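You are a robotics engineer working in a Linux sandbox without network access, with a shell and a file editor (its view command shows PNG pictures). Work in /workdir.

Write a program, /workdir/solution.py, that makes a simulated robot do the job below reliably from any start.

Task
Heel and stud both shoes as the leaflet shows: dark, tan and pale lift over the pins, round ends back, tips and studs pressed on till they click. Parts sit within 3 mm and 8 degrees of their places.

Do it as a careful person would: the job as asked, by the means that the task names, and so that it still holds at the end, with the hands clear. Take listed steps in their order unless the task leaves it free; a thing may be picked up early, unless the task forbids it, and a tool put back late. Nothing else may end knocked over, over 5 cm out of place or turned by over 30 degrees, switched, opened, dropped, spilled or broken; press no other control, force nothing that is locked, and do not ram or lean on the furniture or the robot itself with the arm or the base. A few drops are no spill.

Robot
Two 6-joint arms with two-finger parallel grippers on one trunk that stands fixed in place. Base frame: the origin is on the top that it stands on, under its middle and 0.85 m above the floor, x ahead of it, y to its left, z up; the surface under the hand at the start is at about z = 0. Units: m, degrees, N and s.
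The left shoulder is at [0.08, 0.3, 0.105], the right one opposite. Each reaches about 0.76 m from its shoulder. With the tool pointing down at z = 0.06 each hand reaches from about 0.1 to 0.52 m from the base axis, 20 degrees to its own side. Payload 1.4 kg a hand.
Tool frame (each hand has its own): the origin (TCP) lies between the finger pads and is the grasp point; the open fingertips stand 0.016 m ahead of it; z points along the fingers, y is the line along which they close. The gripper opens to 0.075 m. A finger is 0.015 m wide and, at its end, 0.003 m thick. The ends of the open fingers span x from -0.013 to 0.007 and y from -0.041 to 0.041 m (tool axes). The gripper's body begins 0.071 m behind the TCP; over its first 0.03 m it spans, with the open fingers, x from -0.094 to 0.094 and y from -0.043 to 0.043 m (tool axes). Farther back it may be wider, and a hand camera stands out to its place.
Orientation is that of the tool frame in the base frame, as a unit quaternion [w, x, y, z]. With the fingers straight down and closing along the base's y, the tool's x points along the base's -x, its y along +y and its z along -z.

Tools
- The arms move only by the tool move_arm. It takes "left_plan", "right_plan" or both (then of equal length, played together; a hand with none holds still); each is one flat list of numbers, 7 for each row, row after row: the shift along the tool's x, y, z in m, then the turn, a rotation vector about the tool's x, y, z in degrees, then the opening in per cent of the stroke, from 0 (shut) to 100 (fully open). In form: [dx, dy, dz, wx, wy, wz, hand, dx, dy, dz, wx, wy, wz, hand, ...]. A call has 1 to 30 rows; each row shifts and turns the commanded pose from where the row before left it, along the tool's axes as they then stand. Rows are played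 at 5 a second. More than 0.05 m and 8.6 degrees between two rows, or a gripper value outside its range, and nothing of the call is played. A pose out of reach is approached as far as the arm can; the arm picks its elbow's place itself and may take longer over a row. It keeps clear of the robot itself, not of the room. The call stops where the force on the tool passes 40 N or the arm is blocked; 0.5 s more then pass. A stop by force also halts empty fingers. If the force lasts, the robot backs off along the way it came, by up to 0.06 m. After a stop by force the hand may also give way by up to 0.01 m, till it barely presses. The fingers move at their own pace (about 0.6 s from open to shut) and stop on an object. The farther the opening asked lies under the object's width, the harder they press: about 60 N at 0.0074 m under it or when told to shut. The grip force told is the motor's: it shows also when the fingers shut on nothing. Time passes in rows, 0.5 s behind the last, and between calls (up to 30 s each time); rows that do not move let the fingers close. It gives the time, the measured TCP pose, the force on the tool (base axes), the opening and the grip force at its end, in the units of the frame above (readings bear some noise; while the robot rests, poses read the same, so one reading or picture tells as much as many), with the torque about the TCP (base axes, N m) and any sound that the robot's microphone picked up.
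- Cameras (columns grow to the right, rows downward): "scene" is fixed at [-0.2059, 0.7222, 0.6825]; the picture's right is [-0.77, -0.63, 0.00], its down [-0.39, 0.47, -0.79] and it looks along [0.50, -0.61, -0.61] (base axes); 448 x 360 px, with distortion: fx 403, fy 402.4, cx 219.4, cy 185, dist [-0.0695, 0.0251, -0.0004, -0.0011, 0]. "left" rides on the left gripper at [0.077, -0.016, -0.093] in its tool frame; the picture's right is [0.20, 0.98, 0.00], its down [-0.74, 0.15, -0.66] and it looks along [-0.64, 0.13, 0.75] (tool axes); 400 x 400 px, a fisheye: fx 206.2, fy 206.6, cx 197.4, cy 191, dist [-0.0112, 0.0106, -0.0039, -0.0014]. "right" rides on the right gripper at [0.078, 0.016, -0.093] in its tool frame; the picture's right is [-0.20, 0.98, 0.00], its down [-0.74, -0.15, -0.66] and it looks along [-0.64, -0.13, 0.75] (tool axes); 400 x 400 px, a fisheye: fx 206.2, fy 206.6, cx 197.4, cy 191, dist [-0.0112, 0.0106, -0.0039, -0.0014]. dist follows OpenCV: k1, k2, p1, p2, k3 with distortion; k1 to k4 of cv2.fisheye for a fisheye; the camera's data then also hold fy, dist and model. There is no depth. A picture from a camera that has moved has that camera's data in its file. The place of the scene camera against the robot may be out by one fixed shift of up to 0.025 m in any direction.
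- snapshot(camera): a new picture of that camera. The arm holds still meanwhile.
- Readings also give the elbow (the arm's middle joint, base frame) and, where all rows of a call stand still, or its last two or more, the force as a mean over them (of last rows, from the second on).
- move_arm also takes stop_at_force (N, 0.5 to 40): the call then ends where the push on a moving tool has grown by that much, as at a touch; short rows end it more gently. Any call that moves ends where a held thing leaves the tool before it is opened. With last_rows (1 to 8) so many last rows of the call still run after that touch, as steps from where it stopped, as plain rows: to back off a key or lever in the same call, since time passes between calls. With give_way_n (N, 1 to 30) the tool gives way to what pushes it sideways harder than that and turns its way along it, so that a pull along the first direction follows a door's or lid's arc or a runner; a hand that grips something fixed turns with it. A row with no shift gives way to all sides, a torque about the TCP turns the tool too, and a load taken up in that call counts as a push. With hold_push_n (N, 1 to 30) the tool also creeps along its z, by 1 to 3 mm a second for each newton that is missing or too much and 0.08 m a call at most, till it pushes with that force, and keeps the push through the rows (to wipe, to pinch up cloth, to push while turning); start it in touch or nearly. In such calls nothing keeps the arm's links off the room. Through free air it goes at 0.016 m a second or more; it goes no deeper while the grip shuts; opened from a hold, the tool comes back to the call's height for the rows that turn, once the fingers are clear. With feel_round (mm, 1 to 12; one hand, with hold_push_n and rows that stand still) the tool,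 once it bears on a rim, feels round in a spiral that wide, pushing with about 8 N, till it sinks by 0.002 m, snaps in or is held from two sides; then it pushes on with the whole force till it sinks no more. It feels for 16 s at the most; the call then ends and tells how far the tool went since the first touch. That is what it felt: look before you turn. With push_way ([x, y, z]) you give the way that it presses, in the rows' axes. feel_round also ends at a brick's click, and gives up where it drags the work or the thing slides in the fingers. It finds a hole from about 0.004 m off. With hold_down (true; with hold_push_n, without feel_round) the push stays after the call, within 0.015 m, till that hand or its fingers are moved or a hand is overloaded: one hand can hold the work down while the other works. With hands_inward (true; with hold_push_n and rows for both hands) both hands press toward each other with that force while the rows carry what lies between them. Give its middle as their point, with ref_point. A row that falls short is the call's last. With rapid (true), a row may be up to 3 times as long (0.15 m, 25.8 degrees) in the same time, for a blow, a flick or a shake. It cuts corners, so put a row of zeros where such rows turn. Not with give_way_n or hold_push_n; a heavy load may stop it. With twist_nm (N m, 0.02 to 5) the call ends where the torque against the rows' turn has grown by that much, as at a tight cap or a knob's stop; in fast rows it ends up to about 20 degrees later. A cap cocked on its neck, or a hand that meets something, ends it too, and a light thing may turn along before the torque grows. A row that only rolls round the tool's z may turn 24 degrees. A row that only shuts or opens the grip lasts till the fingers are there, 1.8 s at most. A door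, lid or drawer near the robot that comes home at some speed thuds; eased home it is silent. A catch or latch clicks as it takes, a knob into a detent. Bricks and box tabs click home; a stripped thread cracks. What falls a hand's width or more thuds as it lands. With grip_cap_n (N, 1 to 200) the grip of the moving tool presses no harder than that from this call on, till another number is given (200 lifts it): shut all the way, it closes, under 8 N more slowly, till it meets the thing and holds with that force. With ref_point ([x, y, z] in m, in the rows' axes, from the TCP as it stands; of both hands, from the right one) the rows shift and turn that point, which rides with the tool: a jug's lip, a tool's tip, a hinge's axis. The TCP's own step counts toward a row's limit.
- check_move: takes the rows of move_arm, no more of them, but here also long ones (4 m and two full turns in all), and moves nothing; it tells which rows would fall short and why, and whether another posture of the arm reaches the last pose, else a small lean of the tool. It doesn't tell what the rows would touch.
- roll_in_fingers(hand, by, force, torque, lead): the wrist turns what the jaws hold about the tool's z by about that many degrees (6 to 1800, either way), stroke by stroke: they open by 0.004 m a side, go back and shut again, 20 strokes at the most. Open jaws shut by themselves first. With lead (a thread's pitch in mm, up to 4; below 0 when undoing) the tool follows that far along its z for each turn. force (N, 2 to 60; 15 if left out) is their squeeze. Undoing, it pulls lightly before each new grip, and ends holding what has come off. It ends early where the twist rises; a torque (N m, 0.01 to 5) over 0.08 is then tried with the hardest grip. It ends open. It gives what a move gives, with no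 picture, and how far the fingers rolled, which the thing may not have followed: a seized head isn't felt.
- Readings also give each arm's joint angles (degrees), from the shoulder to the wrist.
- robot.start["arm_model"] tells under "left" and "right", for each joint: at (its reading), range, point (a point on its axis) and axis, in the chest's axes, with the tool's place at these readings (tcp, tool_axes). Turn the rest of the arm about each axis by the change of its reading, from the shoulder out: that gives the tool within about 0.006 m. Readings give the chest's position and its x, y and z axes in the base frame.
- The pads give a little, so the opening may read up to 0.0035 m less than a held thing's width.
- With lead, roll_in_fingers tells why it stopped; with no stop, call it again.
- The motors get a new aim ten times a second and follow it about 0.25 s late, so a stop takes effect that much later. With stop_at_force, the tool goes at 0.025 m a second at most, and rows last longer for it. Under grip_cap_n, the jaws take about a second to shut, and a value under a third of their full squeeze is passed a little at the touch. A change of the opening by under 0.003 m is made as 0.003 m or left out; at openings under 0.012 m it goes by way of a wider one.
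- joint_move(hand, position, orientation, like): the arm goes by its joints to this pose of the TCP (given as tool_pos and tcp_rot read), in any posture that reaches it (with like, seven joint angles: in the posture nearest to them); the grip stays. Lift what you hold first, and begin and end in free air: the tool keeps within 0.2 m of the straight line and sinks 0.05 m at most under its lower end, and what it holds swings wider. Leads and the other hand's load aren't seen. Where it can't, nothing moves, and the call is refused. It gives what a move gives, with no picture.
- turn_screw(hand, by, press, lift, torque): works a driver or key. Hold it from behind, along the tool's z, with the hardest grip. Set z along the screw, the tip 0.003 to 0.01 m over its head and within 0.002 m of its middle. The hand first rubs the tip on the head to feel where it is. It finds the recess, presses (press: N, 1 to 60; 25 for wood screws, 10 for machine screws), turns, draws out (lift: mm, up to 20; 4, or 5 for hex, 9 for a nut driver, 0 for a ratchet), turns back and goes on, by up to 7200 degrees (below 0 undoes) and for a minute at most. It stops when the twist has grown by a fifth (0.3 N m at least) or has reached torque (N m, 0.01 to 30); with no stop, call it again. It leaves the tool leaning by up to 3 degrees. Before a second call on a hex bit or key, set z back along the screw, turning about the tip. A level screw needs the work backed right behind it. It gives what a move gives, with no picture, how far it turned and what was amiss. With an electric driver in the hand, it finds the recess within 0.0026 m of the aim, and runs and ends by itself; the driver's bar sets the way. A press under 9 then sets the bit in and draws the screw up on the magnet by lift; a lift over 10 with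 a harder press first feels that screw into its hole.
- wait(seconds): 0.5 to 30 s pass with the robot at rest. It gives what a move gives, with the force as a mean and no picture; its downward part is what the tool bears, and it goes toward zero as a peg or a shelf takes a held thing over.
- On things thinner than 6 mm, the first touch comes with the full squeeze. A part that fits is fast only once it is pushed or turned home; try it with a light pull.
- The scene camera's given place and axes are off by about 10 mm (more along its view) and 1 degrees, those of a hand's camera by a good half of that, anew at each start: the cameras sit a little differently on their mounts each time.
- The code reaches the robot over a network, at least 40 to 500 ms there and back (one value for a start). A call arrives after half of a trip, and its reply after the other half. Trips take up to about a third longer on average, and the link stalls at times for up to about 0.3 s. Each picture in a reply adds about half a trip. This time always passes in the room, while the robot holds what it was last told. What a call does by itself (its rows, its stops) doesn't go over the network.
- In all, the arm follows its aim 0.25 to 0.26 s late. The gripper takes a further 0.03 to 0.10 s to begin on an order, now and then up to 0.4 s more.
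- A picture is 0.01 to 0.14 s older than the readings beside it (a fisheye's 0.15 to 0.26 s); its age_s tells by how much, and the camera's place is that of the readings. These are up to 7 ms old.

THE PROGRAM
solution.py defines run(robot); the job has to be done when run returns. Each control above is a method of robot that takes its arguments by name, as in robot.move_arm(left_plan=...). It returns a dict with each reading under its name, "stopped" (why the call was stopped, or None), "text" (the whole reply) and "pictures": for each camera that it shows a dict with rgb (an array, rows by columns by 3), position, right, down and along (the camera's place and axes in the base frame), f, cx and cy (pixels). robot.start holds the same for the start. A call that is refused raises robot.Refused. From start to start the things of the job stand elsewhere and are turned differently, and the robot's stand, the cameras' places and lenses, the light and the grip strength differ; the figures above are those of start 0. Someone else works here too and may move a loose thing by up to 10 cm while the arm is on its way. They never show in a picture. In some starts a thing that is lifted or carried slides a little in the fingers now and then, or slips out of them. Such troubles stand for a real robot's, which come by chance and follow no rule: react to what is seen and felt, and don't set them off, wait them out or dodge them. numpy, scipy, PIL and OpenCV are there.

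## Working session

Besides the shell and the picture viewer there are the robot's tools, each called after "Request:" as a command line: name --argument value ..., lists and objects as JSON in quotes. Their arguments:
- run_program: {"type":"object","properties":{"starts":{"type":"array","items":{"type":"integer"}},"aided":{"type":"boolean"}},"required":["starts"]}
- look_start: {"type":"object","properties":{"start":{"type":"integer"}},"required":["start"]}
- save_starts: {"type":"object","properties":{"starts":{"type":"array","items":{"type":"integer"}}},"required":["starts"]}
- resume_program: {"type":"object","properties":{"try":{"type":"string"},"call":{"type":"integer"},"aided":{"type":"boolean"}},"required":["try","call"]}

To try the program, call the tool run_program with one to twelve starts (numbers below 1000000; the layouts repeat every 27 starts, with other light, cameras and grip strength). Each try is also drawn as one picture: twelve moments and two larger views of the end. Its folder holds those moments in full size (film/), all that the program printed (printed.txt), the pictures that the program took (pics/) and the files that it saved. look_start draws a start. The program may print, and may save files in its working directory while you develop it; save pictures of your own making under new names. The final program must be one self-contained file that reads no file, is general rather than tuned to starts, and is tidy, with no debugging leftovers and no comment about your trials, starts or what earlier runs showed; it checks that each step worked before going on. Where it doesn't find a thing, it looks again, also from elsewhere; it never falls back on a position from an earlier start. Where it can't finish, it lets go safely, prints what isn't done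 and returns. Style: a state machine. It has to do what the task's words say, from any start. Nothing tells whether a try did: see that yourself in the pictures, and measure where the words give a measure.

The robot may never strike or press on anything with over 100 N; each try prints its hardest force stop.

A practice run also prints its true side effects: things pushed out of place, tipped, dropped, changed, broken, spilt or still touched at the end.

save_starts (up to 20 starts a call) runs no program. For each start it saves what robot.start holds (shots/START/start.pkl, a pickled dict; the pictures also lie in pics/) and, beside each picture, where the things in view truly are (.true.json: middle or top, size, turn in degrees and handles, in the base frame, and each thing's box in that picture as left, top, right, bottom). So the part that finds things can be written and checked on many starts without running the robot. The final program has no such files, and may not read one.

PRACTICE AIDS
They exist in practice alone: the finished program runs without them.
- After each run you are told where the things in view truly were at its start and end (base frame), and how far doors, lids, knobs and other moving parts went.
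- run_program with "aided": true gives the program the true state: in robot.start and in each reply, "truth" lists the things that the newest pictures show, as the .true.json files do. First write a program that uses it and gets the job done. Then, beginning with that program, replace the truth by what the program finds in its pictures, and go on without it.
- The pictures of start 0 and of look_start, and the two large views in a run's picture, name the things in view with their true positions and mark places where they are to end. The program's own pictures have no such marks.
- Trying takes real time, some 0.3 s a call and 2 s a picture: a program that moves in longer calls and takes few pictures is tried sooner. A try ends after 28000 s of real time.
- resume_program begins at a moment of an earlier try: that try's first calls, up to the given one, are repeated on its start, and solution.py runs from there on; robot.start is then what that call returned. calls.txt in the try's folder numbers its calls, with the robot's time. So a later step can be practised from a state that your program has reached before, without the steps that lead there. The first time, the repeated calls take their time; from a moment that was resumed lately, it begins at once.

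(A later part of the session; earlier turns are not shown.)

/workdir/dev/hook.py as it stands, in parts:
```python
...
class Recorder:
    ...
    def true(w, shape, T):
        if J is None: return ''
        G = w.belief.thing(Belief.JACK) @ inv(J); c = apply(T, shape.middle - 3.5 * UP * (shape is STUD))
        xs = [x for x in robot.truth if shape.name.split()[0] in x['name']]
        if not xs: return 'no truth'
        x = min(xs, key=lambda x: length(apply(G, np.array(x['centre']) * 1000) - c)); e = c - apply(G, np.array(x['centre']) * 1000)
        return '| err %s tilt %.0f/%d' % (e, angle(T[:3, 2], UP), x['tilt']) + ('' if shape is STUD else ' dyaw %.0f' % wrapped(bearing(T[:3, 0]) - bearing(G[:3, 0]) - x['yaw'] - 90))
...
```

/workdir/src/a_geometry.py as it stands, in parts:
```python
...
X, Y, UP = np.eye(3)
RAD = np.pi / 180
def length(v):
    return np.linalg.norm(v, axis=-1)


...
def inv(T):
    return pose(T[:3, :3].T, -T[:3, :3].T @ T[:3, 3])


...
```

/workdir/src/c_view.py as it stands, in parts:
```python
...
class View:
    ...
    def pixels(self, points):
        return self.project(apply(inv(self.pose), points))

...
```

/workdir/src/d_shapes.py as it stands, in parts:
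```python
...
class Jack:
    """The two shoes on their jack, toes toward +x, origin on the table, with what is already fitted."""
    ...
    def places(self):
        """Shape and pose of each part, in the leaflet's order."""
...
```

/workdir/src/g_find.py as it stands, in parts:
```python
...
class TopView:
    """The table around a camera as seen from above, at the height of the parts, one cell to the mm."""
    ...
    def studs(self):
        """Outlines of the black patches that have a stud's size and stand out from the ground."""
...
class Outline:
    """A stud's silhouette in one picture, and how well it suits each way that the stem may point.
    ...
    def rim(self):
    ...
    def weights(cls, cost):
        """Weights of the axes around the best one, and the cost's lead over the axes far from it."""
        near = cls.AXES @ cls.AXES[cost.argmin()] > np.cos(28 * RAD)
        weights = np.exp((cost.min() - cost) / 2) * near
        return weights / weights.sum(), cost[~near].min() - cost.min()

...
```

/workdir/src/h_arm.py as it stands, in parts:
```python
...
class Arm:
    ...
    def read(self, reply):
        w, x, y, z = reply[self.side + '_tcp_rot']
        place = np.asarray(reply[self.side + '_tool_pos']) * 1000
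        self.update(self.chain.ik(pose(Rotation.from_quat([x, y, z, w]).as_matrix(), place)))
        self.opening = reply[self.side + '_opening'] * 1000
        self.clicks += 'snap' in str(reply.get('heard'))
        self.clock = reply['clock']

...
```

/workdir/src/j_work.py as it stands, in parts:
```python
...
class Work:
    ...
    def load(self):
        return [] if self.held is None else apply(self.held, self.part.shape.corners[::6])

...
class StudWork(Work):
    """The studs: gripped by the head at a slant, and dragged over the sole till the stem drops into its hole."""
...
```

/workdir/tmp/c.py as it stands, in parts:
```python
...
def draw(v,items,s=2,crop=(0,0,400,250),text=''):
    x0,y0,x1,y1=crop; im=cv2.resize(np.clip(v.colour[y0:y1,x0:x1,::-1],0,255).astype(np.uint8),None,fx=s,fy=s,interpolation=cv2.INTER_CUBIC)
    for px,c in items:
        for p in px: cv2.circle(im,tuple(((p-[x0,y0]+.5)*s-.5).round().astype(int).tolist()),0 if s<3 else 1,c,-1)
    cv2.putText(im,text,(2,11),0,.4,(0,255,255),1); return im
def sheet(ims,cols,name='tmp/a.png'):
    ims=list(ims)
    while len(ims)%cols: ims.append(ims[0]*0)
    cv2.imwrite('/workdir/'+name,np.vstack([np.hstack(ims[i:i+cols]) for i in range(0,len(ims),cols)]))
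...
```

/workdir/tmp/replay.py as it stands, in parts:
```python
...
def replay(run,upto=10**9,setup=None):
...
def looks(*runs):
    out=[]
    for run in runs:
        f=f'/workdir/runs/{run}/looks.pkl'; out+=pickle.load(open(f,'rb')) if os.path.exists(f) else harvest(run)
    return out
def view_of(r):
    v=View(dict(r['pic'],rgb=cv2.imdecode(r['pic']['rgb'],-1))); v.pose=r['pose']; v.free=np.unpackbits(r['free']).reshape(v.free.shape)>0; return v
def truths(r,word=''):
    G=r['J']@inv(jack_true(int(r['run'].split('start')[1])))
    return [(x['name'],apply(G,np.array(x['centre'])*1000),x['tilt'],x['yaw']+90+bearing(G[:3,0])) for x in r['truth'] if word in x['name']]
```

```bash
cd /workdir && cat > tmp/t.py <<'E'
exec(open('tmp/replay.py').read())
np.set_printoptions(precision=2)
PL=Jack().places(); ims=[]
for run in ('021_start6','021_start0','021_start1','021_start3','021_start5','021_start24'):
    rows=[]
    for r in looks(run):
        if r['side']!='right' or r['state'] not in('verify',): continue
        v=view_of(r); c=(r['J']@PL[16-r['todo']][1])[:3,3]
        o=Outline(v,v.pose,c,4)
        if o.agreed<22: continue
        w,_=Outline.weights(o.cost+(StudWork.TILTS/4)**2); cc=w@o.centres
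        rows.append((w@o.swell+9.5*((cc-c)@o.toward)/length(o.eye-c),length(o.eye-c),o.agreed,*(inv(r['J'])[:3,:3]@(cc-c))))
        if len(rows)==1:
            p=v.pixels(c).astype(int); ims.append(draw(v,[],4,(p[0]-25,p[1]-25,p[0]+25,p[1]+25),run[4:]))
    rows=np.array(rows); print(run,'swell',rows[:,0],'d',rows[:,1].mean().round(),'off',rows[:,3:].mean(0))
    rows=[]
    for r in looks(run):
        if r['side']!='right' or r['state']!='survey': continue
        v=view_of(r)
        for o in TopView(v).studs():
            t=min(truths(r,'stud'),key=lambda t:length(t[1]-o.centre))
            if length(t[1]-o.centre)<25 and t[2] in(0,180):
                ax=UP*(1 if t[2] else -1); c=t[1]-3.5*ax
                o=Outline(v,v.pose,c,7)
                if o.agreed<22: continue
                w,_=Outline.weights(o.cost+(np.arccos(np.clip(Outline.AXES@ax,-1,1))/RAD/6)**2); rows.append((w@o.swell,length(o.eye-c)))
    rows=np.array(rows); print('   survey',len(rows),np.median(rows,0),rows[:,0].std().round(2))
sheet(ims,6)
E
python3 tmp/t.py
```

```text
021_start6 swell [0.06] d 147.0 off [0.36 0.11 0.64]
   survey 19 [ -0.09 310.22] 0.09
021_start0 swell [-0.12] d 146.0 off [0.16 0.31 0.64]
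   survey 14 [ -0.2 249.4] 0.09
021_start1 swell [-0.04 -0.07 -0.05] d 149.0 off [0.34 0.18 0.63]
   survey 6 [ -0.12 252.99] 0.13
021_start3 swell [0.23 0.12] d 144.0 off [0.49 0.19 0.87]
   survey 1 [ -0.54 310.89] 0.0
021_start5 swell [-0.07 -0.1 ] d 143.0 off [-0.19 -0.2  -0.49]
   survey 8 [ -0.19 255.65] 0.13Traceback (most recent call last):
  File "/workdir/tmp/t.py", line 15, in <module>
    rows=np.array(rows); print(run,'swell',rows[:,0],'d',rows[:,1].mean().round(),'off',rows[:,3:].mean(0))
                                           ~~~~^^^^^
IndexError: too many indices for array: array is 1-dimensional, but 2 were indexed
```

View /workdir/tmp/a.png

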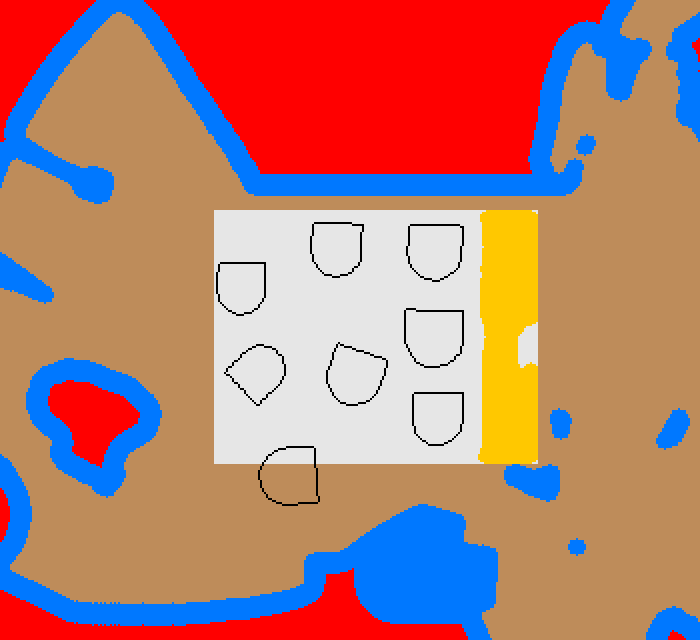

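```bash
cd /workdir && cat > tmp/t.py <<'E'
import json,glob
seen={}
for n in range(27):
    for f in glob.glob(f'shots/{n}/pics/*.true.json'):
        for x in json.load(open(f))['things']:
            if not any(k in x['name'] for k in('lift','tip','sole stud','jack')): seen.setdefault(x['name'],{})[n]=(x.get('centre'),x.get('size'),x.get('yaw'))
for k,v in seen.items(): print(k,len(v),list(v.items())[:3])
import pickle
L=pickle.load(open('runs/021_start6/log.pkl','rb')); S={}
for l in L:
    if isinstance(l[2],dict):
        for x in l[2].get('truth') or []:
            if not any(k in x['name'] for k in('lift','tip','sole stud','jack')): S[x['name']]={k:v for k,v in x.items() if k not in('name','box')}
for k,v in S.items(): print(k,v)
for k in (324,325,326,327,328):
    r=L[k][2]; print(L[k][0],isinstance(r,dict) and [r.get('right_'+s) for s in('tool_pos','joint angles','elbow','force')])
E
python3 tmp/t.py | cut -c1-330; ls runs/021_start6/film; python3 - <<'E'
import cv2,glob
f=sorted(glob.glob('/workdir/runs/021_start6/film/*'))
print([cv2.imread(x).shape for x in f[-3:]])
E
```

```text
shoe leaflet 2 [(5, ([0.55, 0.258, 0.133], [0.4, 0.193, 0.265], -90.0)), (8, ([0.55, 0.258, 0.133], [0.4, 0.193, 0.265], -90.0))]
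label printer print button 6 [(5, ([0.54, -0.305, 0.07], None, None)), (8, ([0.54, -0.305, 0.07], None, None)), (9, ([0.54, -0.305, 0.07], None, None))]
heel board 1 [(25, ([0.36, 0.363, 0.004], [0.28, 0.25, 0.008], -90.0))]
heel board {'centre': [0.36, 0.363, 0.004], 'size': [0.28, 0.25, 0.008], 'yaw': -90.0, 'tilt': 0, 'foot_top_z': [0.0, 0.008]}
stud board {'centre': [0.305, -0.272, 0.009], 'size': [0.21, 0.15, 0.018], 'yaw': -90.0, 'tilt': 0, 'foot_top_z': [0.0, 0.018]}
shoe leaflet {'centre': [0.6, 0.258, 0.133], 'size': [0.4, 0.193, 0.265], 'yaw': -90.0, 'tilt': 0, 'foot_top_z': [0.0, 0.265]}
eyelet press ram {'centre': [0.37, -0.48, 0.109], 'moves': 'slides', 'axis': [0.0, 0.0, -1.0], 'now': -0.0, 'shut_open': [0.0, 0.022]}
check_move [None, None, None, None]
move_arm [[0.2241, -0.4215, 0.0701], [-43.1, 0.0, 0.0, 118.3, 68.1, 91.2, 37.5], [0.0751, -0.3141, 0.3691], [1.7, -2.4, 2.3]]
joint_move [[0.2241, -0.4215, 0.07], [-43.2, 0.1, 0.0, 118.3, 68.1, 91.1, 37.5], [0.0751, -0.3141, 0.3691], [0.0, -0.5, 0.0]]
move_arm [[0.209, -0.4061, 0.0855], [-42.9, 0.1, 0.0, 116.4, 75.8, 91.2, 38.1], [0.0751, -0.3141, 0.3691], [-10.4, 7.6, -17.2]]
move_arm [[0.1835, -0.3883, 0.1036], [-44.2, 0.3, 0.0, 115.5, 85.0, 91.5, 37.9], [0.075, -0.3148, 0.3691], [-4.6, 0.0, -2.3]]
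00_0s.png
01_30s.png
02_59s.png
03_82s.png
04_110s.png
05_140s.png
06_191s.png
07_238s.png
08_299s.png
09_371s.png
10_484s.png
11_568s.png
[(400, 640, 3), (400, 640, 3), (400, 640, 3)]
```

View /workdir/runs/021_start6/film.png

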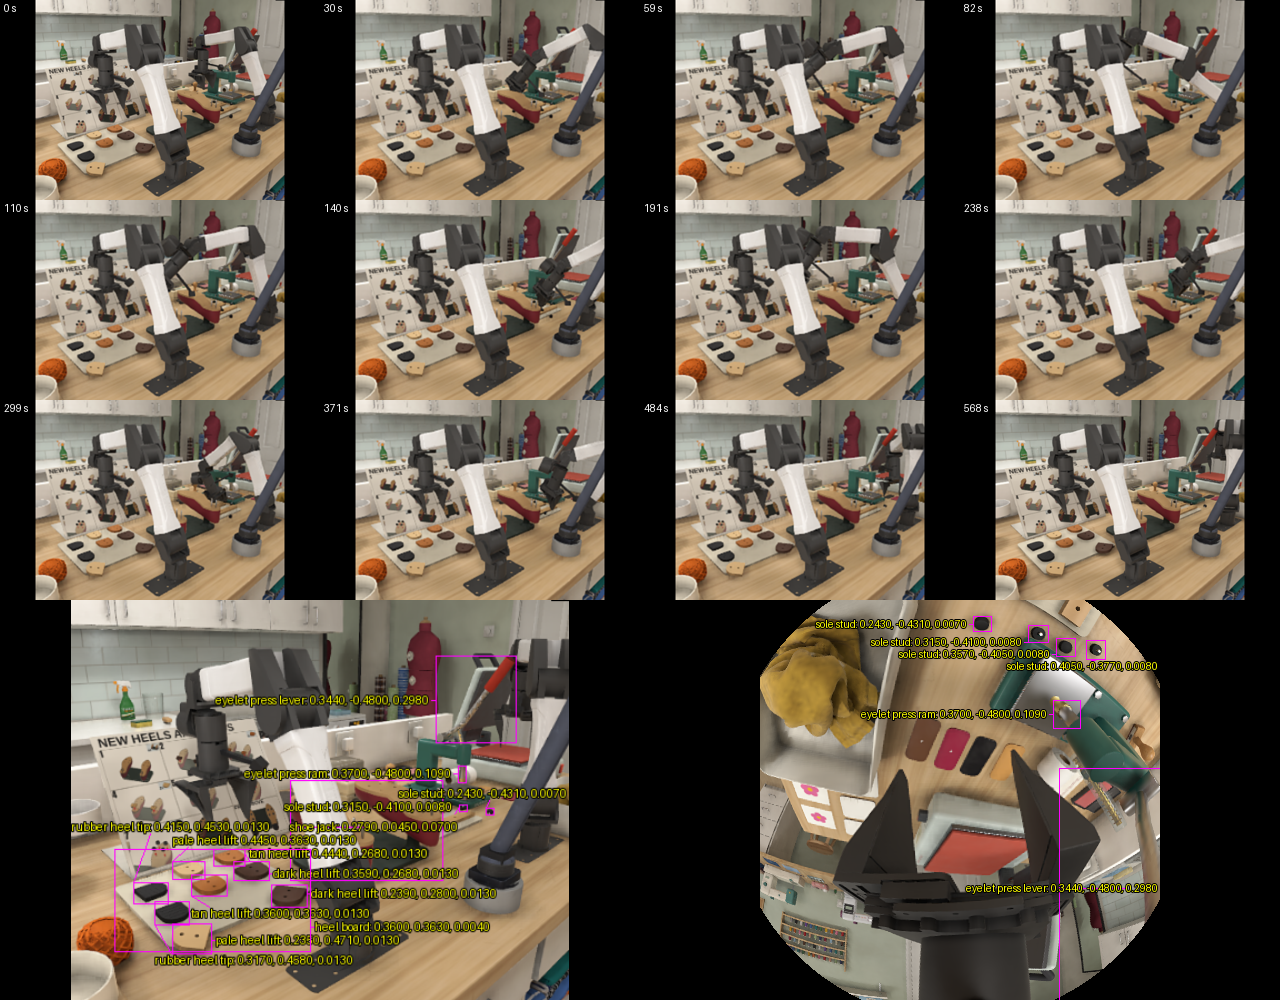

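```bash
cd /workdir && grep -h "locate.*tilt" runs/021_start{0,1,3,6}/verbose.txt | awk '{split($NF,a,"/"); d=a[1]-a[2]; if (d>9||d<-9) print}' | sed -E 's/ +/ /g; s/off.*\|//' | cut -c1-100; cat > tmp/t.py <<'E'
exec(open('tmp/replay.py').read())
ims=[]
for run,ns in (('021_start0',(150,179,217,223,254,164,162,201,203)),('021_start6',(225,295,299,177,95,144)),('021_start3',(291,319,381,385,389,393))):
    for r in looks(run):
        if r['n'] in ns:
            v=view_of(r); c=(r['tool']@r['held'])[:3,3] if r['held'] is not None else r['T'][:3,3]
            o=Outline(v,v.pose,c,3); rim=o.centre+o.rim()@o.plane
            p=v.pixels(c).astype(int); ims.append(draw(v,[(v.pixels(rim),(0,255,0))],3,(p[0]-33,p[1]-33,p[0]+33,p[1]+33),'%s %d o%d'%(run[9:],r['n'],o.agreed)))
sheet(ims,7)
E
python3 tmp/t.py
```

```text
 locate True #179 [ 250.5 -222.6 16.9]  err [ 1.3 3.3 -2.6] tilt 14/0
 locate True #217 [ 249.3 -223. 17.8]  err [ 0.1 2.9 -1.6] tilt 15/0
 locate True o33 #219 [ 248.5 -222.7 19.6]  err [-0.7 3.2 0.2] tilt 16/0
 locate True o33 #221 [ 248.1 -222.4 20.3]  err [-1.1 3.6 0.8] tilt 15/0
 locate True o33 #223 [ 247.9 -222.4 20.5]  err [-1. 3.7 1. ] tilt 12/0
 locate False o0 #341 [ 249. -221.9 26. ]  err [-8.9 29.5 14.3] tilt 42/0
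 locate True #178 [ 315. -396.1 12.1]  err [ 56.4 -91.2 -6.4] tilt 0/41
 locate False o0 #193 [ 270.2 -379.6 11.5]  err [ 11.7 -74.6 -7.1] tilt 0/41
 locate False o0 #197 [ 270.2 -379.6 11.5]  err [10.5 22.4 -0.1] tilt 0/180
 locate True o36 #216 [ 368.9 -279.3 12.5]  err [5.2 5.5 1.9] tilt 0/41
 locate False o0 #391 [ 297.3 -372.8 20.5]  err [35.7 28.9 8.9] tilt 0/180
 locate False o0 #203 [ 247.1 -192. 24.9]  err [ 38.5 -35. 13.5] tilt 0/180
 locate True #323 [ 159.1 -132.5 15.6]  err [-0.4 -0.9 7.8] tilt 77/41
 locate True o24 #389 [ 440.6 -327.5 8.2]  err [ 161.2 -254.1 -130.8] tilt 54/0
 locate False o0 #132 [ 261.7 -243. 21.4]  err [-42.8 27.9 0.8] tilt 0/90
 locate True o30 #225 [ 398.4 -209.6 10.2]  err [7.1 5. 5.7] tilt 138/41Traceback (most recent call last):
  File "/workdir/tmp/t.py", line 8, in <module>
    p=v.pixels(c).astype(int); ims.append(draw(v,[(v.pixels(rim),(0,255,0))],3,(p[0]-33,p[1]-33,p[0]+33,p[1]+33),'%s %d o%d'%(run[9:],r['n'],o.agreed)))
                                          ~~~~^^^^^^^^^^^^^^^^^^^^^^^^^^^^^^^^^^^^^^^^^^^^^^^^^^^^^^^^^^^^^^^^^^^^^^^^^^^^^^^^^^^^^^^^^^^^^^^^^^^^^^^^^
  File "<string>", line 6, in draw
cv2.error: OpenCV(4.12.0) /io/opencv/modules/imgproc/src/resize.cpp:4208: error: (-215:Assertion failed) !ssize.empty() in function 'resize'
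```

View /workdir/tmp/a.png

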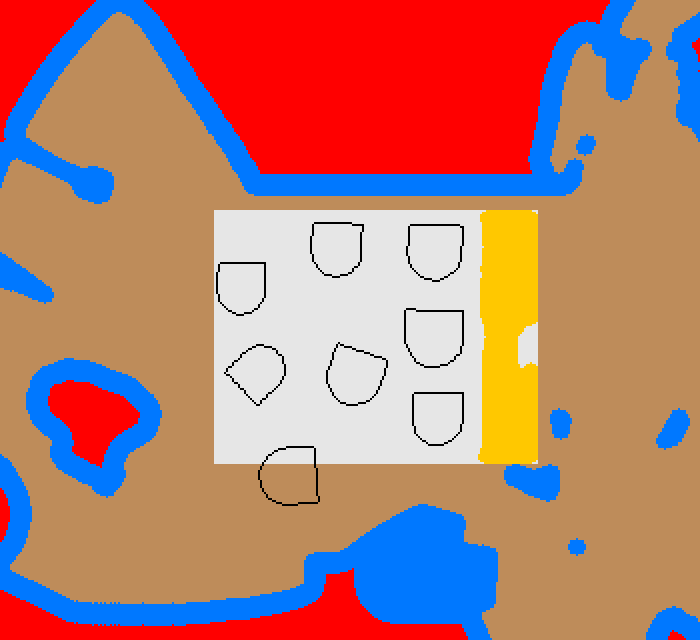

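```bash
cd /workdir && ls && wc -c src/* && cat src/a_geometry.py src/b_chain.py src/c_view.py src/d_shapes.py
```

```text
__pycache__
build.sh
dev
last.sh
lg.sh
mk.sh
mode.sh
pics
runs
seq.py
sheet.py
shots
solution.py
src
start0
summ.py
tmp
up.py
 2576 src/a_geometry.py
 4989 src/b_chain.py
 6466 src/c_view.py
 8082 src/d_shapes.py
 6043 src/e_align.py
 4524 src/f_belief.py
10635 src/g_find.py
 7667 src/h_arm.py
10018 src/i_bench.py
19096 src/j_work.py
12858 src/k_job.py
92954 total
"""Heel and stud two shoes with a two-armed robot.

The left hand stacks the lifts and tips on the pins, the right hand sets the studs.  Each arm
calibrates itself on the shoes and keeps doing so with every picture.  The job is the state
machine in the class Job.  Lengths are in mm, angles in degrees, forces in N.
"""
import cv2
import numpy as np
from scipy.spatial import cKDTree
from scipy.spatial.transform import Rotation

# ---------------------------------------------------------------------------- geometry

X, Y, UP = np.eye(3)
RAD = np.pi / 180


def length(v):
    return np.linalg.norm(v, axis=-1)


def unit(v):
    return np.asarray(v, float) / (length(v)[..., None] + 1e-12)


def rot(vector):
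    return cv2.Rodrigues(np.asarray(vector, float) * RAD)[0]


def rotvec(R):
    return Rotation.from_matrix(R).as_rotvec() / RAD


def pose(R=np.eye(3), p=(0, 0, 0)):
    T = np.eye(4)
    T[:3, :3], T[:3, 3] = R, p
    return T


def inv(T):
    return pose(T[:3, :3].T, -T[:3, :3].T @ T[:3, 3])


def apply(T, points):
    return np.asarray(points, float) @ T[:3, :3].T + T[:3, 3]


def moved(T, d):
    """T shifted by d[:3] and turned about its own origin by d[3:], both in the outer axes."""
    return pose(rot(d[3:]) @ T[:3, :3], T[:3, 3] + d[:3])


def difference(A, B):
    """The d for which moved(B, d) is A."""
    return np.r_[A[:3, 3] - B[:3, 3], rotvec(A[:3, :3] @ B[:3, :3].T)]


def shifted(T, d):
    return pose(T[:3, :3], T[:3, 3] + d)


def compass(heading):
    a = np.asarray(heading, float) * RAD
    return np.stack([np.cos(a), np.sin(a), 0 * a], -1)


def bearing(v):
    return np.arctan2(v[1], v[0]) / RAD


def angle(a, b):
    return np.arccos(np.clip(unit(a) @ unit(b), -1, 1)) / RAD


def wrapped(degrees):
    return (degrees + 180) % 360 - 180


def nearest_rotation(M):
    u, _, v = np.linalg.svd(M)
    return u @ v


def tool_pose(p, heading, lean, at=(0, 0, 0)):
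    """Fingers down and leaning forward toward the heading, camera behind; tool point `at` is on p."""
    R = rot(UP * heading) @ rot(Y * (180 - lean))
    return pose(R, np.asarray(p, float) - R @ np.asarray(at, float))


def box_distance(points, low, high):
    excess = np.maximum(np.asarray(low, float) - points, points - np.asarray(high, float))
    return length(np.maximum(excess, 0)) + np.minimum(excess.max(-1), 0)


def column_distance(points, centre, radius, top):
    excess = np.stack([length(points[..., :2] - np.asarray(centre)[:2]) - radius, points[..., 2] - top], -1)
    return length(np.maximum(excess, 0)) + np.minimum(excess.max(-1), 0)


# ---------------------------------------------------------------------------- the robot's build

class Chain:
    """Kinematics of one arm."""
    UPPER, FORE, BEND, WRIST, SHOULDER = 264.0, 252.2, 13.76, 74.4, 20.0
    HAND = np.array([44.0, 0, 165.6])
    LOW = np.array([-148, -88, 2, -88, 2, -118.0])
    HIGH = np.array([173, 118, 175, 88, 178, 118.0])
    MASSES = np.array([1.05, 0.45, 0.4, 0.8])
    CARRIES = np.array([[0, 0, 0, 0], [1, 1, 1, 1], [0, 1, 1, 1], [0, 0, 1, 1], [0, 0, 0, 1], [0, 0, 0, 1]])

    def __init__(self, side):
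        s = self.sign = 1.0 if side == 'left' else -1.0
        self.base = np.array([60, 300 * s, 105.0])
        axes = [[0.2026 * s, -0.7384, -0.6432], [0.9792, 0.1527 * s, 0.1332 * s], [0, -0.6569, 0.754]]
        self.camera = pose(nearest_rotation(axes), [77.42, -15.82 * s, -93.8])

    def links(self, q):
        """The tool's pose, and a point on each joint's axis with that axis."""
        s = self.sign
        plane = rot(-s * q[0] * UP)
        shoulder = self.base + self.SHOULDER * plane[:, 0]
        elbow = shoulder + self.UPPER * plane @ rot(q[1] * Y)[:, 2]
        wrist = elbow + self.FORE * plane @ rot((q[1] + q[2] - self.BEND) * Y)[:, 2]
        pitched = plane @ rot((q[1] + q[2] + q[3]) * Y)
        knuckle = wrist + self.WRIST * pitched[:, 2]
        R = pitched @ rot(-s * (q[4] - 90) * X) @ rot(-s * q[5] * UP)
        points = np.array([self.base, shoulder, elbow, wrist, knuckle, knuckle])
        axes = np.array([-s * UP, plane[:, 1], plane[:, 1], plane[:, 1], -s * pitched[:, 0], -s * R[:, 2]])
        return pose(R, knuckle + R @ self.HAND), points, axes

    def fk(self, q):
        return self.links(q)[0]

    def ik(self, T):
        """Joint angles for a tool pose, or None where the arm is too short."""
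        s, R = self.sign, T[:3, :3]
        w = T[:3, 3] - R @ self.HAND - self.base
        local = rot(-bearing(w) * UP) @ R
        pitch = np.arctan2(local[0, 2], local[2, 2]) % (2 * np.pi)
        side = -np.arcsin(np.clip(local[1, 2], -1, 1))
        roll = np.arctan2(local[1, 0], local[1, 1])
        r = np.hypot(w[0], w[1]) - self.SHOULDER - self.WRIST * np.sin(pitch)
        z = w[2] - self.WRIST * np.cos(pitch)
        cosine = (r * r + z * z - self.UPPER ** 2 - self.FORE ** 2) / (2 * self.UPPER * self.FORE)
        if abs(cosine) > 1:
            return None
        bend = np.arccos(cosine)
        lift = np.arctan2(r, z) - np.arctan2(self.FORE * np.sin(bend), self.UPPER + self.FORE * cosine)
        lift, bend, pitch, side, roll = np.array([lift, bend, pitch, side, roll]) / RAD
        bend += self.BEND
        return np.array([-s * bearing(w), lift, bend, pitch - lift - bend, 90 - s * side, -s * roll])

    def margin(self, q):
        return -np.inf if q is None else np.minimum(q - self.LOW, self.HIGH - q).min()

    def torques(self, q, at, force):
        """Joint torques (N m) of a force on the tool point `at`."""
        T, points, axes = self.links(q)
        return np.cross(axes, apply(T, at) - points) @ force / 1000

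    def weight(self, q):
        """Joint torques (N m) of the arm's own weight."""
        T, points, axes = self.links(q)
        centres = np.vstack([points[2:5], apply(T, [-44, 0, -110])])
        rise = np.cross(axes[:, None], centres[None] - points[:, None])[..., 2]
        return -0.00981 * (rise * self.CARRIES) @ self.MASSES


class Hand:
    """The gripper's form in the tool frame."""
    STROKE, TIP = 75.0, 15.7
    CORNERS = np.array([[7, 0, TIP], [-3.3, 0, TIP]])
    EDGE = np.array([[-38.3, 0, -29.3], [-29.6, 0, -17.3], [-21.5, 0, -5.3], [-12.3, 0, 6.7], [-3.3, 0, 15.7],
                     [7, 1.1, 15.7], [7, 3.3, 6.7], [7, 4.9, -3.3], [7, 6.7, -13.3], [7, 10.7, -23.3],
                     [7, 14.8, -33.3], [7, 19, -43.3]])
    ROOT = np.array([[7, 27, -60], [7, 0, -60], [-35, 27, -60], [-35, 13, -32], [-15, 6, -8], [-70, 0, -52],
                     [-70, 27, -60]])
    BODY = np.array([[x, y, z] for x in (8, -46, -98) for y in (-43, 0, 43) for z in (-62, -100)], float)

    @classmethod
    def fingers(cls, opening):
        finger = np.vstack([cls.EDGE, cls.ROOT]) + Y * opening / 2
        return np.array([finger, finger * [1, -1, 1]])

    @classmethod
    def balls(cls, opening, sign):
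        """Centres and radii of balls that outline the hand with its camera and the room it wants."""
        centres = np.vstack([*cls.fingers(opening), cls.BODY, [[45, -8 * sign, -105], [85, -18 * sign, -103]]])
        return centres, np.clip(4.5 - 0.12 * centres[:, 2], 2.5, 10) + np.r_[np.zeros(len(centres) - 2), 10, 16]

    @classmethod
    def pinch(cls, lean, depth):
        """The tool point that takes a part's middle when the lower finger corner is `depth` under it."""
        x = np.interp(lean, [-30, 0, 20, 35, 45], [-2, 1, 1.5, 4.4, 5])
        corner = ((cls.CORNERS[:, 0] - x) * np.sin(lean * RAD)).max()
        return np.array([x, 0, cls.TIP - (depth - corner) / np.cos(lean * RAD)])


# ---------------------------------------------------------------------------- pictures

def redness(colour):
    return (colour[..., 0] - colour[..., 1]) / (colour[..., 0] + colour[..., 1] + 10)


def tint(colour):
    """Brightness plus colourfulness: low only for what is black."""
    return colour.mean(-1) + np.ptp(colour, axis=-1)


def disc(diameter):
    return cv2.getStructuringElement(cv2.MORPH_ELLIPSE, (diameter, diameter))


def morph(image, how, diameter):
    if image.dtype == bool:
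        return cv2.morphologyEx(image.view(np.uint8), how, disc(diameter)) > 0
    return cv2.morphologyEx(image, how, disc(diameter))


def depth_in(mask):
    return cv2.distanceTransform(mask.view(np.uint8), cv2.DIST_L2, cv2.DIST_MASK_PRECISE)


def peaks(image, least, apart):
    """Indices of the local maxima of an image, highest first."""
    found = np.argwhere((image >= morph(image, cv2.MORPH_DILATE, 5)) & (image > least))
    kept = np.zeros((0, 2), int)
    for peak in found[np.argsort(-image[tuple(found.T)])]:
        if (length(kept - peak) > apart).all():
            kept = np.vstack([kept, peak])
    return kept


def level_grid(x, y, z):
    return np.stack(np.meshgrid(x, y, [z], indexing='ij'), -1)[:, :, 0].astype(float)


class View:
    """One picture of a hand camera.  `read` is the camera's pose as told, `pose` as estimated."""
    LAST_ROW = 250

    def __init__(self, picture):
        self.focal = np.array([picture['f'], picture['fy']])
        self.centre = np.array([picture['cx'], picture['cy']])
        self.lens = np.asarray(picture['dist'], float)
        axes = np.array([picture['right'], picture['down'], picture['along']]).T
        self.read = self.pose = pose(nearest_rotation(axes), np.asarray(picture['position']) * 1000)
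        self.colour = cv2.GaussianBlur(np.asarray(picture['rgb'], np.float32), (0, 0), 0.6)
        self.grey = self.colour.mean(2)
        rows, columns = np.indices(self.grey.shape)
        self.open = ((np.hypot(columns - self.centre[0], rows - self.centre[1]) < self.focal[0] * 1.03)
                     & (rows > 3) & (rows < self.LAST_ROW) & (columns > 3) & (columns < columns.max() - 3))
        self.light = np.percentile(self.grey[self.open], 75)
        self.free = self.open.copy()

    def bend(self, a):
        s, k = a * a, self.lens
        return a * (1 + s * (k[0] + s * (k[1] + s * (k[2] + s * k[3]))))

    def project(self, points):
        """Pixels of points given in the camera's frame."""
        r = np.hypot(points[..., 0], points[..., 1]) + 1e-9
        a = np.arctan2(r, points[..., 2])
        bent = self.bend(np.minimum(a, 1.45)) + np.maximum(a - 1.45, 0)
        return points[..., :2] * (bent / r)[..., None] * self.focal + self.centre

    def pixels(self, points):
        return self.project(apply(inv(self.pose), points))

    def rays(self, px):
        """Directions in the camera's frame."""
        m = (px - self.centre) / self.focal
        a = bent = length(m) + 1e-9
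        for _ in range(5):
            a = a + bent - self.bend(a)
        return np.concatenate([m * (np.sin(a) / bent)[..., None], np.cos(a)[..., None]], -1)

    def sample(self, px, image=None, how=cv2.INTER_CUBIC):
        image = self.colour if image is None else image
        flat = np.asarray(px, np.float32).reshape(-1, 2)
        if not len(flat):
            return np.zeros(px.shape[:-1] + image.shape[2:], image.dtype)
        grid = np.resize(flat, (len(flat) // 1024 + 1, 1024, 2))
        values = cv2.remap(image, grid, None, how).reshape(grid.size // 2, -1)
        return values[:len(flat)].reshape(px.shape[:-1] + image.shape[2:])

    def within(self, px, mask):
        return self.sample(px, mask.view(np.uint8), cv2.INTER_NEAREST) > 0

    def at(self, points):
        """Colours at points of the room, and whether the picture shows them."""
        px = self.pixels(points)
        return self.sample(px), self.within(px, self.free)

    def cover(self, points, margin):
        """Mask of what a convex body with these points (camera frame) hides."""
        mask = np.zeros(self.grey.shape, np.uint8)
        hull = cv2.convexHull(self.project(points).round().astype(np.int32))
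        cv2.fillConvexPoly(mask, hull, 1)
        cv2.polylines(mask, [hull], True, 1, 2 * margin + 1)
        return mask > 0

    def edges(self, px, normals, reach, contrast):
        """Offset along its normal of the best edge near each pixel, and that edge's strength."""
        t = np.arange(-reach - 3, reach + 3.1, 0.5)
        along = normals[:, ::-1] * [-1, 1]
        spread = np.array([-0.8, 0, 0.8])[:, None] * along[:, None, None]
        profile = self.sample(px[:, None, None] + t[:, None, None] * normals[:, None, None] + spread).mean(2)
        step = contrast(profile[:, 3:-7], profile[:, 7:-3], profile[:, :-10], profile[:, 10:]) / self.light
        t, middle = t[6:-6], step[:, 1:-1]
        peak = (middle >= step[:, :-2]) & (middle > step[:, 2:]) & (middle > 0.04)
        score = peak * np.sqrt(np.maximum(middle, 0)) * np.exp(-0.5 * (t / (0.8 * reach)) ** 2)
        i, k = np.arange(len(px)), score.argmax(1)
        a, b, c = step[i, k], step[i, k + 1], step[i, k + 2]
        found = score[i, k] > 0
        return t[k] + found * 0.25 * (a - c) / np.minimum(a - 2 * b + c, -1e-6), found * b

    def spot(self, rim, reach, free):
        """Offset of a dark spot from the place of its expected rim, or None."""
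        middle = rim.mean(0)
        half = np.abs(rim - middle).max(0) + 2.5
        at = middle
        for grow in (reach, reach / 2, 0, 0):
            size = np.ceil(half + grow).astype(int)
            grid = np.mgrid[-size[0]:size[0] + 1, -size[1]:size[1] + 1].reshape(2, -1).T
            radius = length(grid / (half + grow))
            window = grid[radius <= 1] + at
            seen = self.within(window, free)
            if seen.mean() < (0.6 if grow else 0.97):
                return None
            grey = self.sample(window[seen], self.grey)
            ground = np.median(grey[radius[radius <= 1][seen] > 0.7])
            dark = np.maximum(1 - grey / ground, 0)
            if dark.max() < 0.17:
                return None
            weight = np.maximum(dark - 0.35 * dark.max(), 0)
            at = weight @ window[seen] / weight.sum()
        if length(at - middle) > reach + 1 or weight[radius[radius <= 1][seen] > 0.8].sum() > 0.12 * weight.sum():
            return None
        return at - middle


# ---------------------------------------------------------------------------- shapes
# A shape gives the edge points (with their tangents and a direction toward their outer side) and the
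# rims of the holes that an eye at a given place sees, and says how its edges stand out in a picture.

CIRCLE = compass(np.arange(0, 360, 30))


def along_line(nodes, spacing):
    """Evenly spread points of a polyline, with their tangents."""
    run = np.r_[0, np.cumsum(length(np.diff(nodes, axis=0)))]
    count = int(run[-1] / spacing)
    places = (np.arange(count) + 0.5) * run[-1] / count
    before, points, after = (np.stack([np.interp(places + d, run, c) for c in nodes.T], -1) for d in (-0.5, 0, 0.5))
    return points, unit(after - before)


def brighter_outside(inner, outer, far_inner, far_outer):
    return (outer - inner).mean(-1)


class Fingers:
    HOLE_NOISE = 0
    contrast = staticmethod(brighter_outside)

    def __init__(self, opening):
        points, tangents = along_line(Hand.EDGE + Y * opening / 2, 2.5)
        self.back = np.tile(points[:, 0] < -3, 2)
        self.points, self.tangents = (np.vstack([a, a * [1, -1, 1]]) for a in (points, tangents))
        self.outward = np.vstack([points - [-5, opening / 2 + 3, -15], (points - [-5, opening / 2 + 3, -15]) * [1, -1, 1]])

    def edges(self, eye):
        seen = ~self.back | ((self.points[:, 1] - eye[1]) * np.sign(self.points[:, 1]) > 8)
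        return self.points[seen], self.tangents[seen], self.outward[seen]

    def holes(self, eye):
        return []


class Prism:
    """A part with upright sides.  Its origin is at half height, between its holes if it has any."""
    HOLE_NOISE, BEVEL = 0.25, 0.33

    def __init__(self, name, outline, height, spacing, bores=()):
        self.name, self.height = name, height
        rim, self.tangents = along_line(np.vstack([outline, outline[:1]]), spacing)
        self.normals = np.cross(self.tangents, UP)
        self.rim = rim - self.BEVEL * self.normals
        self.low, self.high = outline.min(0), outline.max(0)
        self.middle = (self.low + self.high) / 2
        self.radius = length(outline - self.middle).max()
        self.corners = np.vstack([outline + UP * height / 2, outline - UP * height / 2])
        self.bores = [np.array([x, 0, height / 2]) + 2.75 * CIRCLE for x in bores]

    def edges(self, eye):
        facing = ((eye - self.rim) * self.normals).sum(1) > 0
        points, tangents = [], []
        for side in (1, -1):
            seen = facing != (side * eye[2] > self.height / 2)
            points.append(self.rim[seen] + side * UP * (self.height / 2 - self.BEVEL))
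            tangents.append(self.tangents[seen])
        if abs(unit(eye)[2]) < 0.85:
            for ends in (np.argmin, np.argmax):
                sideways = (self.corners @ unit(np.cross(UP, eye))) / length(self.corners - eye)
                points.append(self.corners[ends(sideways)] * [1, 1, 0] + np.outer([-0.2, 0.2], UP * self.height))
                tangents.append([UP, UP])
        points = np.vstack(points)
        return points, np.vstack(tangents), points - self.middle

    def holes(self, eye):
        return self.bores if unit(eye)[2] > 0.3 else []

    def contrast(self, inner, outer, far_inner, far_outer):
        if self in (TAN, PALE):
            step = outer - inner
            return np.abs(step.mean(-1)) + 1.5 * length(step - step.mean(-1, keepdims=True))
        return 0.75 * (tint(outer) - tint(inner)) * np.clip(4 - 5 * tint(far_inner) / (tint(far_outer) + 1), 0, 1)


def heel_shape(name, radius, height, bores=(-11.5, 11.5)):
    """Round at the back, flat toward +x."""
    arc = compass(np.linspace(90, 270, 25)) * radius
    return Prism(name, np.vstack([arc, [[28, -radius, 0], [28, radius, 0]]]) - 0.2 * X, height, 4.0, bores)


HEELS = DARK, TAN, PALE, TIP = (heel_shape('dark lift', 29, 10), heel_shape('tan lift', 27, 10),
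                                heel_shape('pale lift', 25, 10), heel_shape('tip', 23.5, 9, ()))
STUD = Prism('stud', 9 * compass(np.arange(0, 360, 7.5)), 9, 2.3)
STEM_END = np.array([0, 0, -11.5])


class Jack:
    """The two shoes on their jack, toes toward +x, origin on the table, with what is already fitted."""
    HOLE_NOISE = 0.15
    SPAN, SOLE, SEAT, PINS, PIN_TOP = 99.85, 135.15, 105.0, -87.0, 140.0
    HOLES = np.array([[x, side * y, 135.15] for side in (1, -1) for x, y in ((67, 18), (25, 21))])
    SEAM = np.array([
        [-117.6, 0, 97.5], [-116, 6.5, 97.5], [-113.1, 12.3, 97.5], [-109.4, 17.4, 97.3], [-104.7, 21.5, 97.3],
        [-99.6, 25, 97.4], [-93.7, 27.1, 97.5], [-87.4, 28.6, 97.5], [-80, 28.9, 97.5], [-72, 29, 97.5],
        [-64, 28.2, 97.5], [-55, 27.4, 97.4], [-48.1, 27.3, 101.2], [-40.1, 27, 106.2], [-24, 29.4, 115.6],
        [-16, 31.4, 120.2], [-4.4, 34.7, 127.4], [8, 37.7, 127.4], [15.9, 39.2, 127.3], [31.9, 41.4, 127.4],
        [48.3, 41.5, 127.4], [56.4, 40.9, 127.4], [73, 38.5, 127.4], [89.9, 33.3, 127.3], [98.7, 29.6, 127.4],
        [108, 23.3, 127.0], [116.3, 15, 127.0], [120.6, 8.5, 127.1], [122.5, 0, 127.3]])

    def __init__(self):
        points, tangents = along_line(self.SEAM, 5.0)
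        halves = [(points * [1, side, 1] + Y * shoe * self.SPAN, tangents * [side, 1, side])
                  for shoe in (1, -1) for side in (1, -1)]
        self.points, self.tangents = (np.vstack(a) for a in zip(*halves))
        self.normals = unit(np.cross(UP, self.tangents))
        self.fitted = []

    def places(self):
        """Shape and pose of each part, in the leaflet's order."""
        order = []
        for level, shape in enumerate(HEELS):
            z = self.SEAT + 10 * level + 5
            order += [(shape, pose(p=[self.PINS, shoe * self.SPAN, z])) for shoe in (1, -1)]
        for shoe in (1, -1):
            order += [(STUD, pose(p=hole + Y * shoe * self.SPAN + 4.7 * UP)) for hole in self.HOLES]
        return order

    def distance(self, points, fitted=True):
        """Rough distance of points from the jack, negative inside it."""
        x, z = points[..., 0], points[..., 2]
        y = np.abs(np.abs(points[..., 1]) - self.SPAN)
        along, width, height = self.SEAM.T
        beside = np.hypot(x - np.clip(x, -88, 85), y) - np.interp(np.clip(x, -88, 85), along, width) - 1
        excess = np.stack([beside, z - np.interp(x, along, height) - 8, 45 - z], -1)
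        distance = length(np.maximum(excess, 0)) + np.minimum(excess.max(-1), 0)
        folded = np.stack([x, y, z], -1)
        solids = [box_distance(points, [-100, -135, -20], [45, 135, 12]), column_distance(folded, [-70, 0], 16, 60),
                  box_distance(folded, [self.PINS - 14, -2.5, 90], [self.PINS + 14, 2.5, self.PIN_TOP])]
        for shape, T in self.fitted if fitted else ():
            solids.append(column_distance(points, T[:3, 3], shape.high[1], T[2, 3] + shape.height / 2))
        return np.minimum(distance, np.min(solids, 0))

    def hides(self, points, eye, skip):
        """Whether the jack stands between the eye and each point, farther than `skip` from the point."""
        ways = eye - points
        steps = np.linspace(0, 1, 14)[:, None, None] * (length(ways)[:, None] - skip) + skip
        return (self.distance(points + unit(ways) * steps, False) < 0).any(0)

    def edges(self, eye):
        seen = (unit(eye - self.points) * self.normals).sum(1) > 0.22
        seen[seen] = ~self.hides(self.points[seen], eye, 30)
        return self.points[seen], self.tangents[seen], np.tile(UP, (seen.sum(), 1))

    def holes(self, eye):
        centres = [hole + Y * shoe * self.SPAN for shoe in (1, -1) for hole in self.HOLES]
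        return [c + 3.1 * CIRCLE for c in centres if unit(eye - c)[2] > 0.1 and length(eye - c) < 330
                and all(length(c - T[:3, 3]) > 10 for _, T in self.fitted)]

    @staticmethod
    def contrast(inner, outer, far_inner, far_outer):
        red = np.clip((redness(far_inner) - 0.24) / 0.08, 0, 1)
        tan = np.clip((0.36 - redness(far_outer)) / 0.08, 0, 1) * (redness(far_outer) > 0.05)
        return (outer[..., 1] - inner[..., 1]) * red * tan
```

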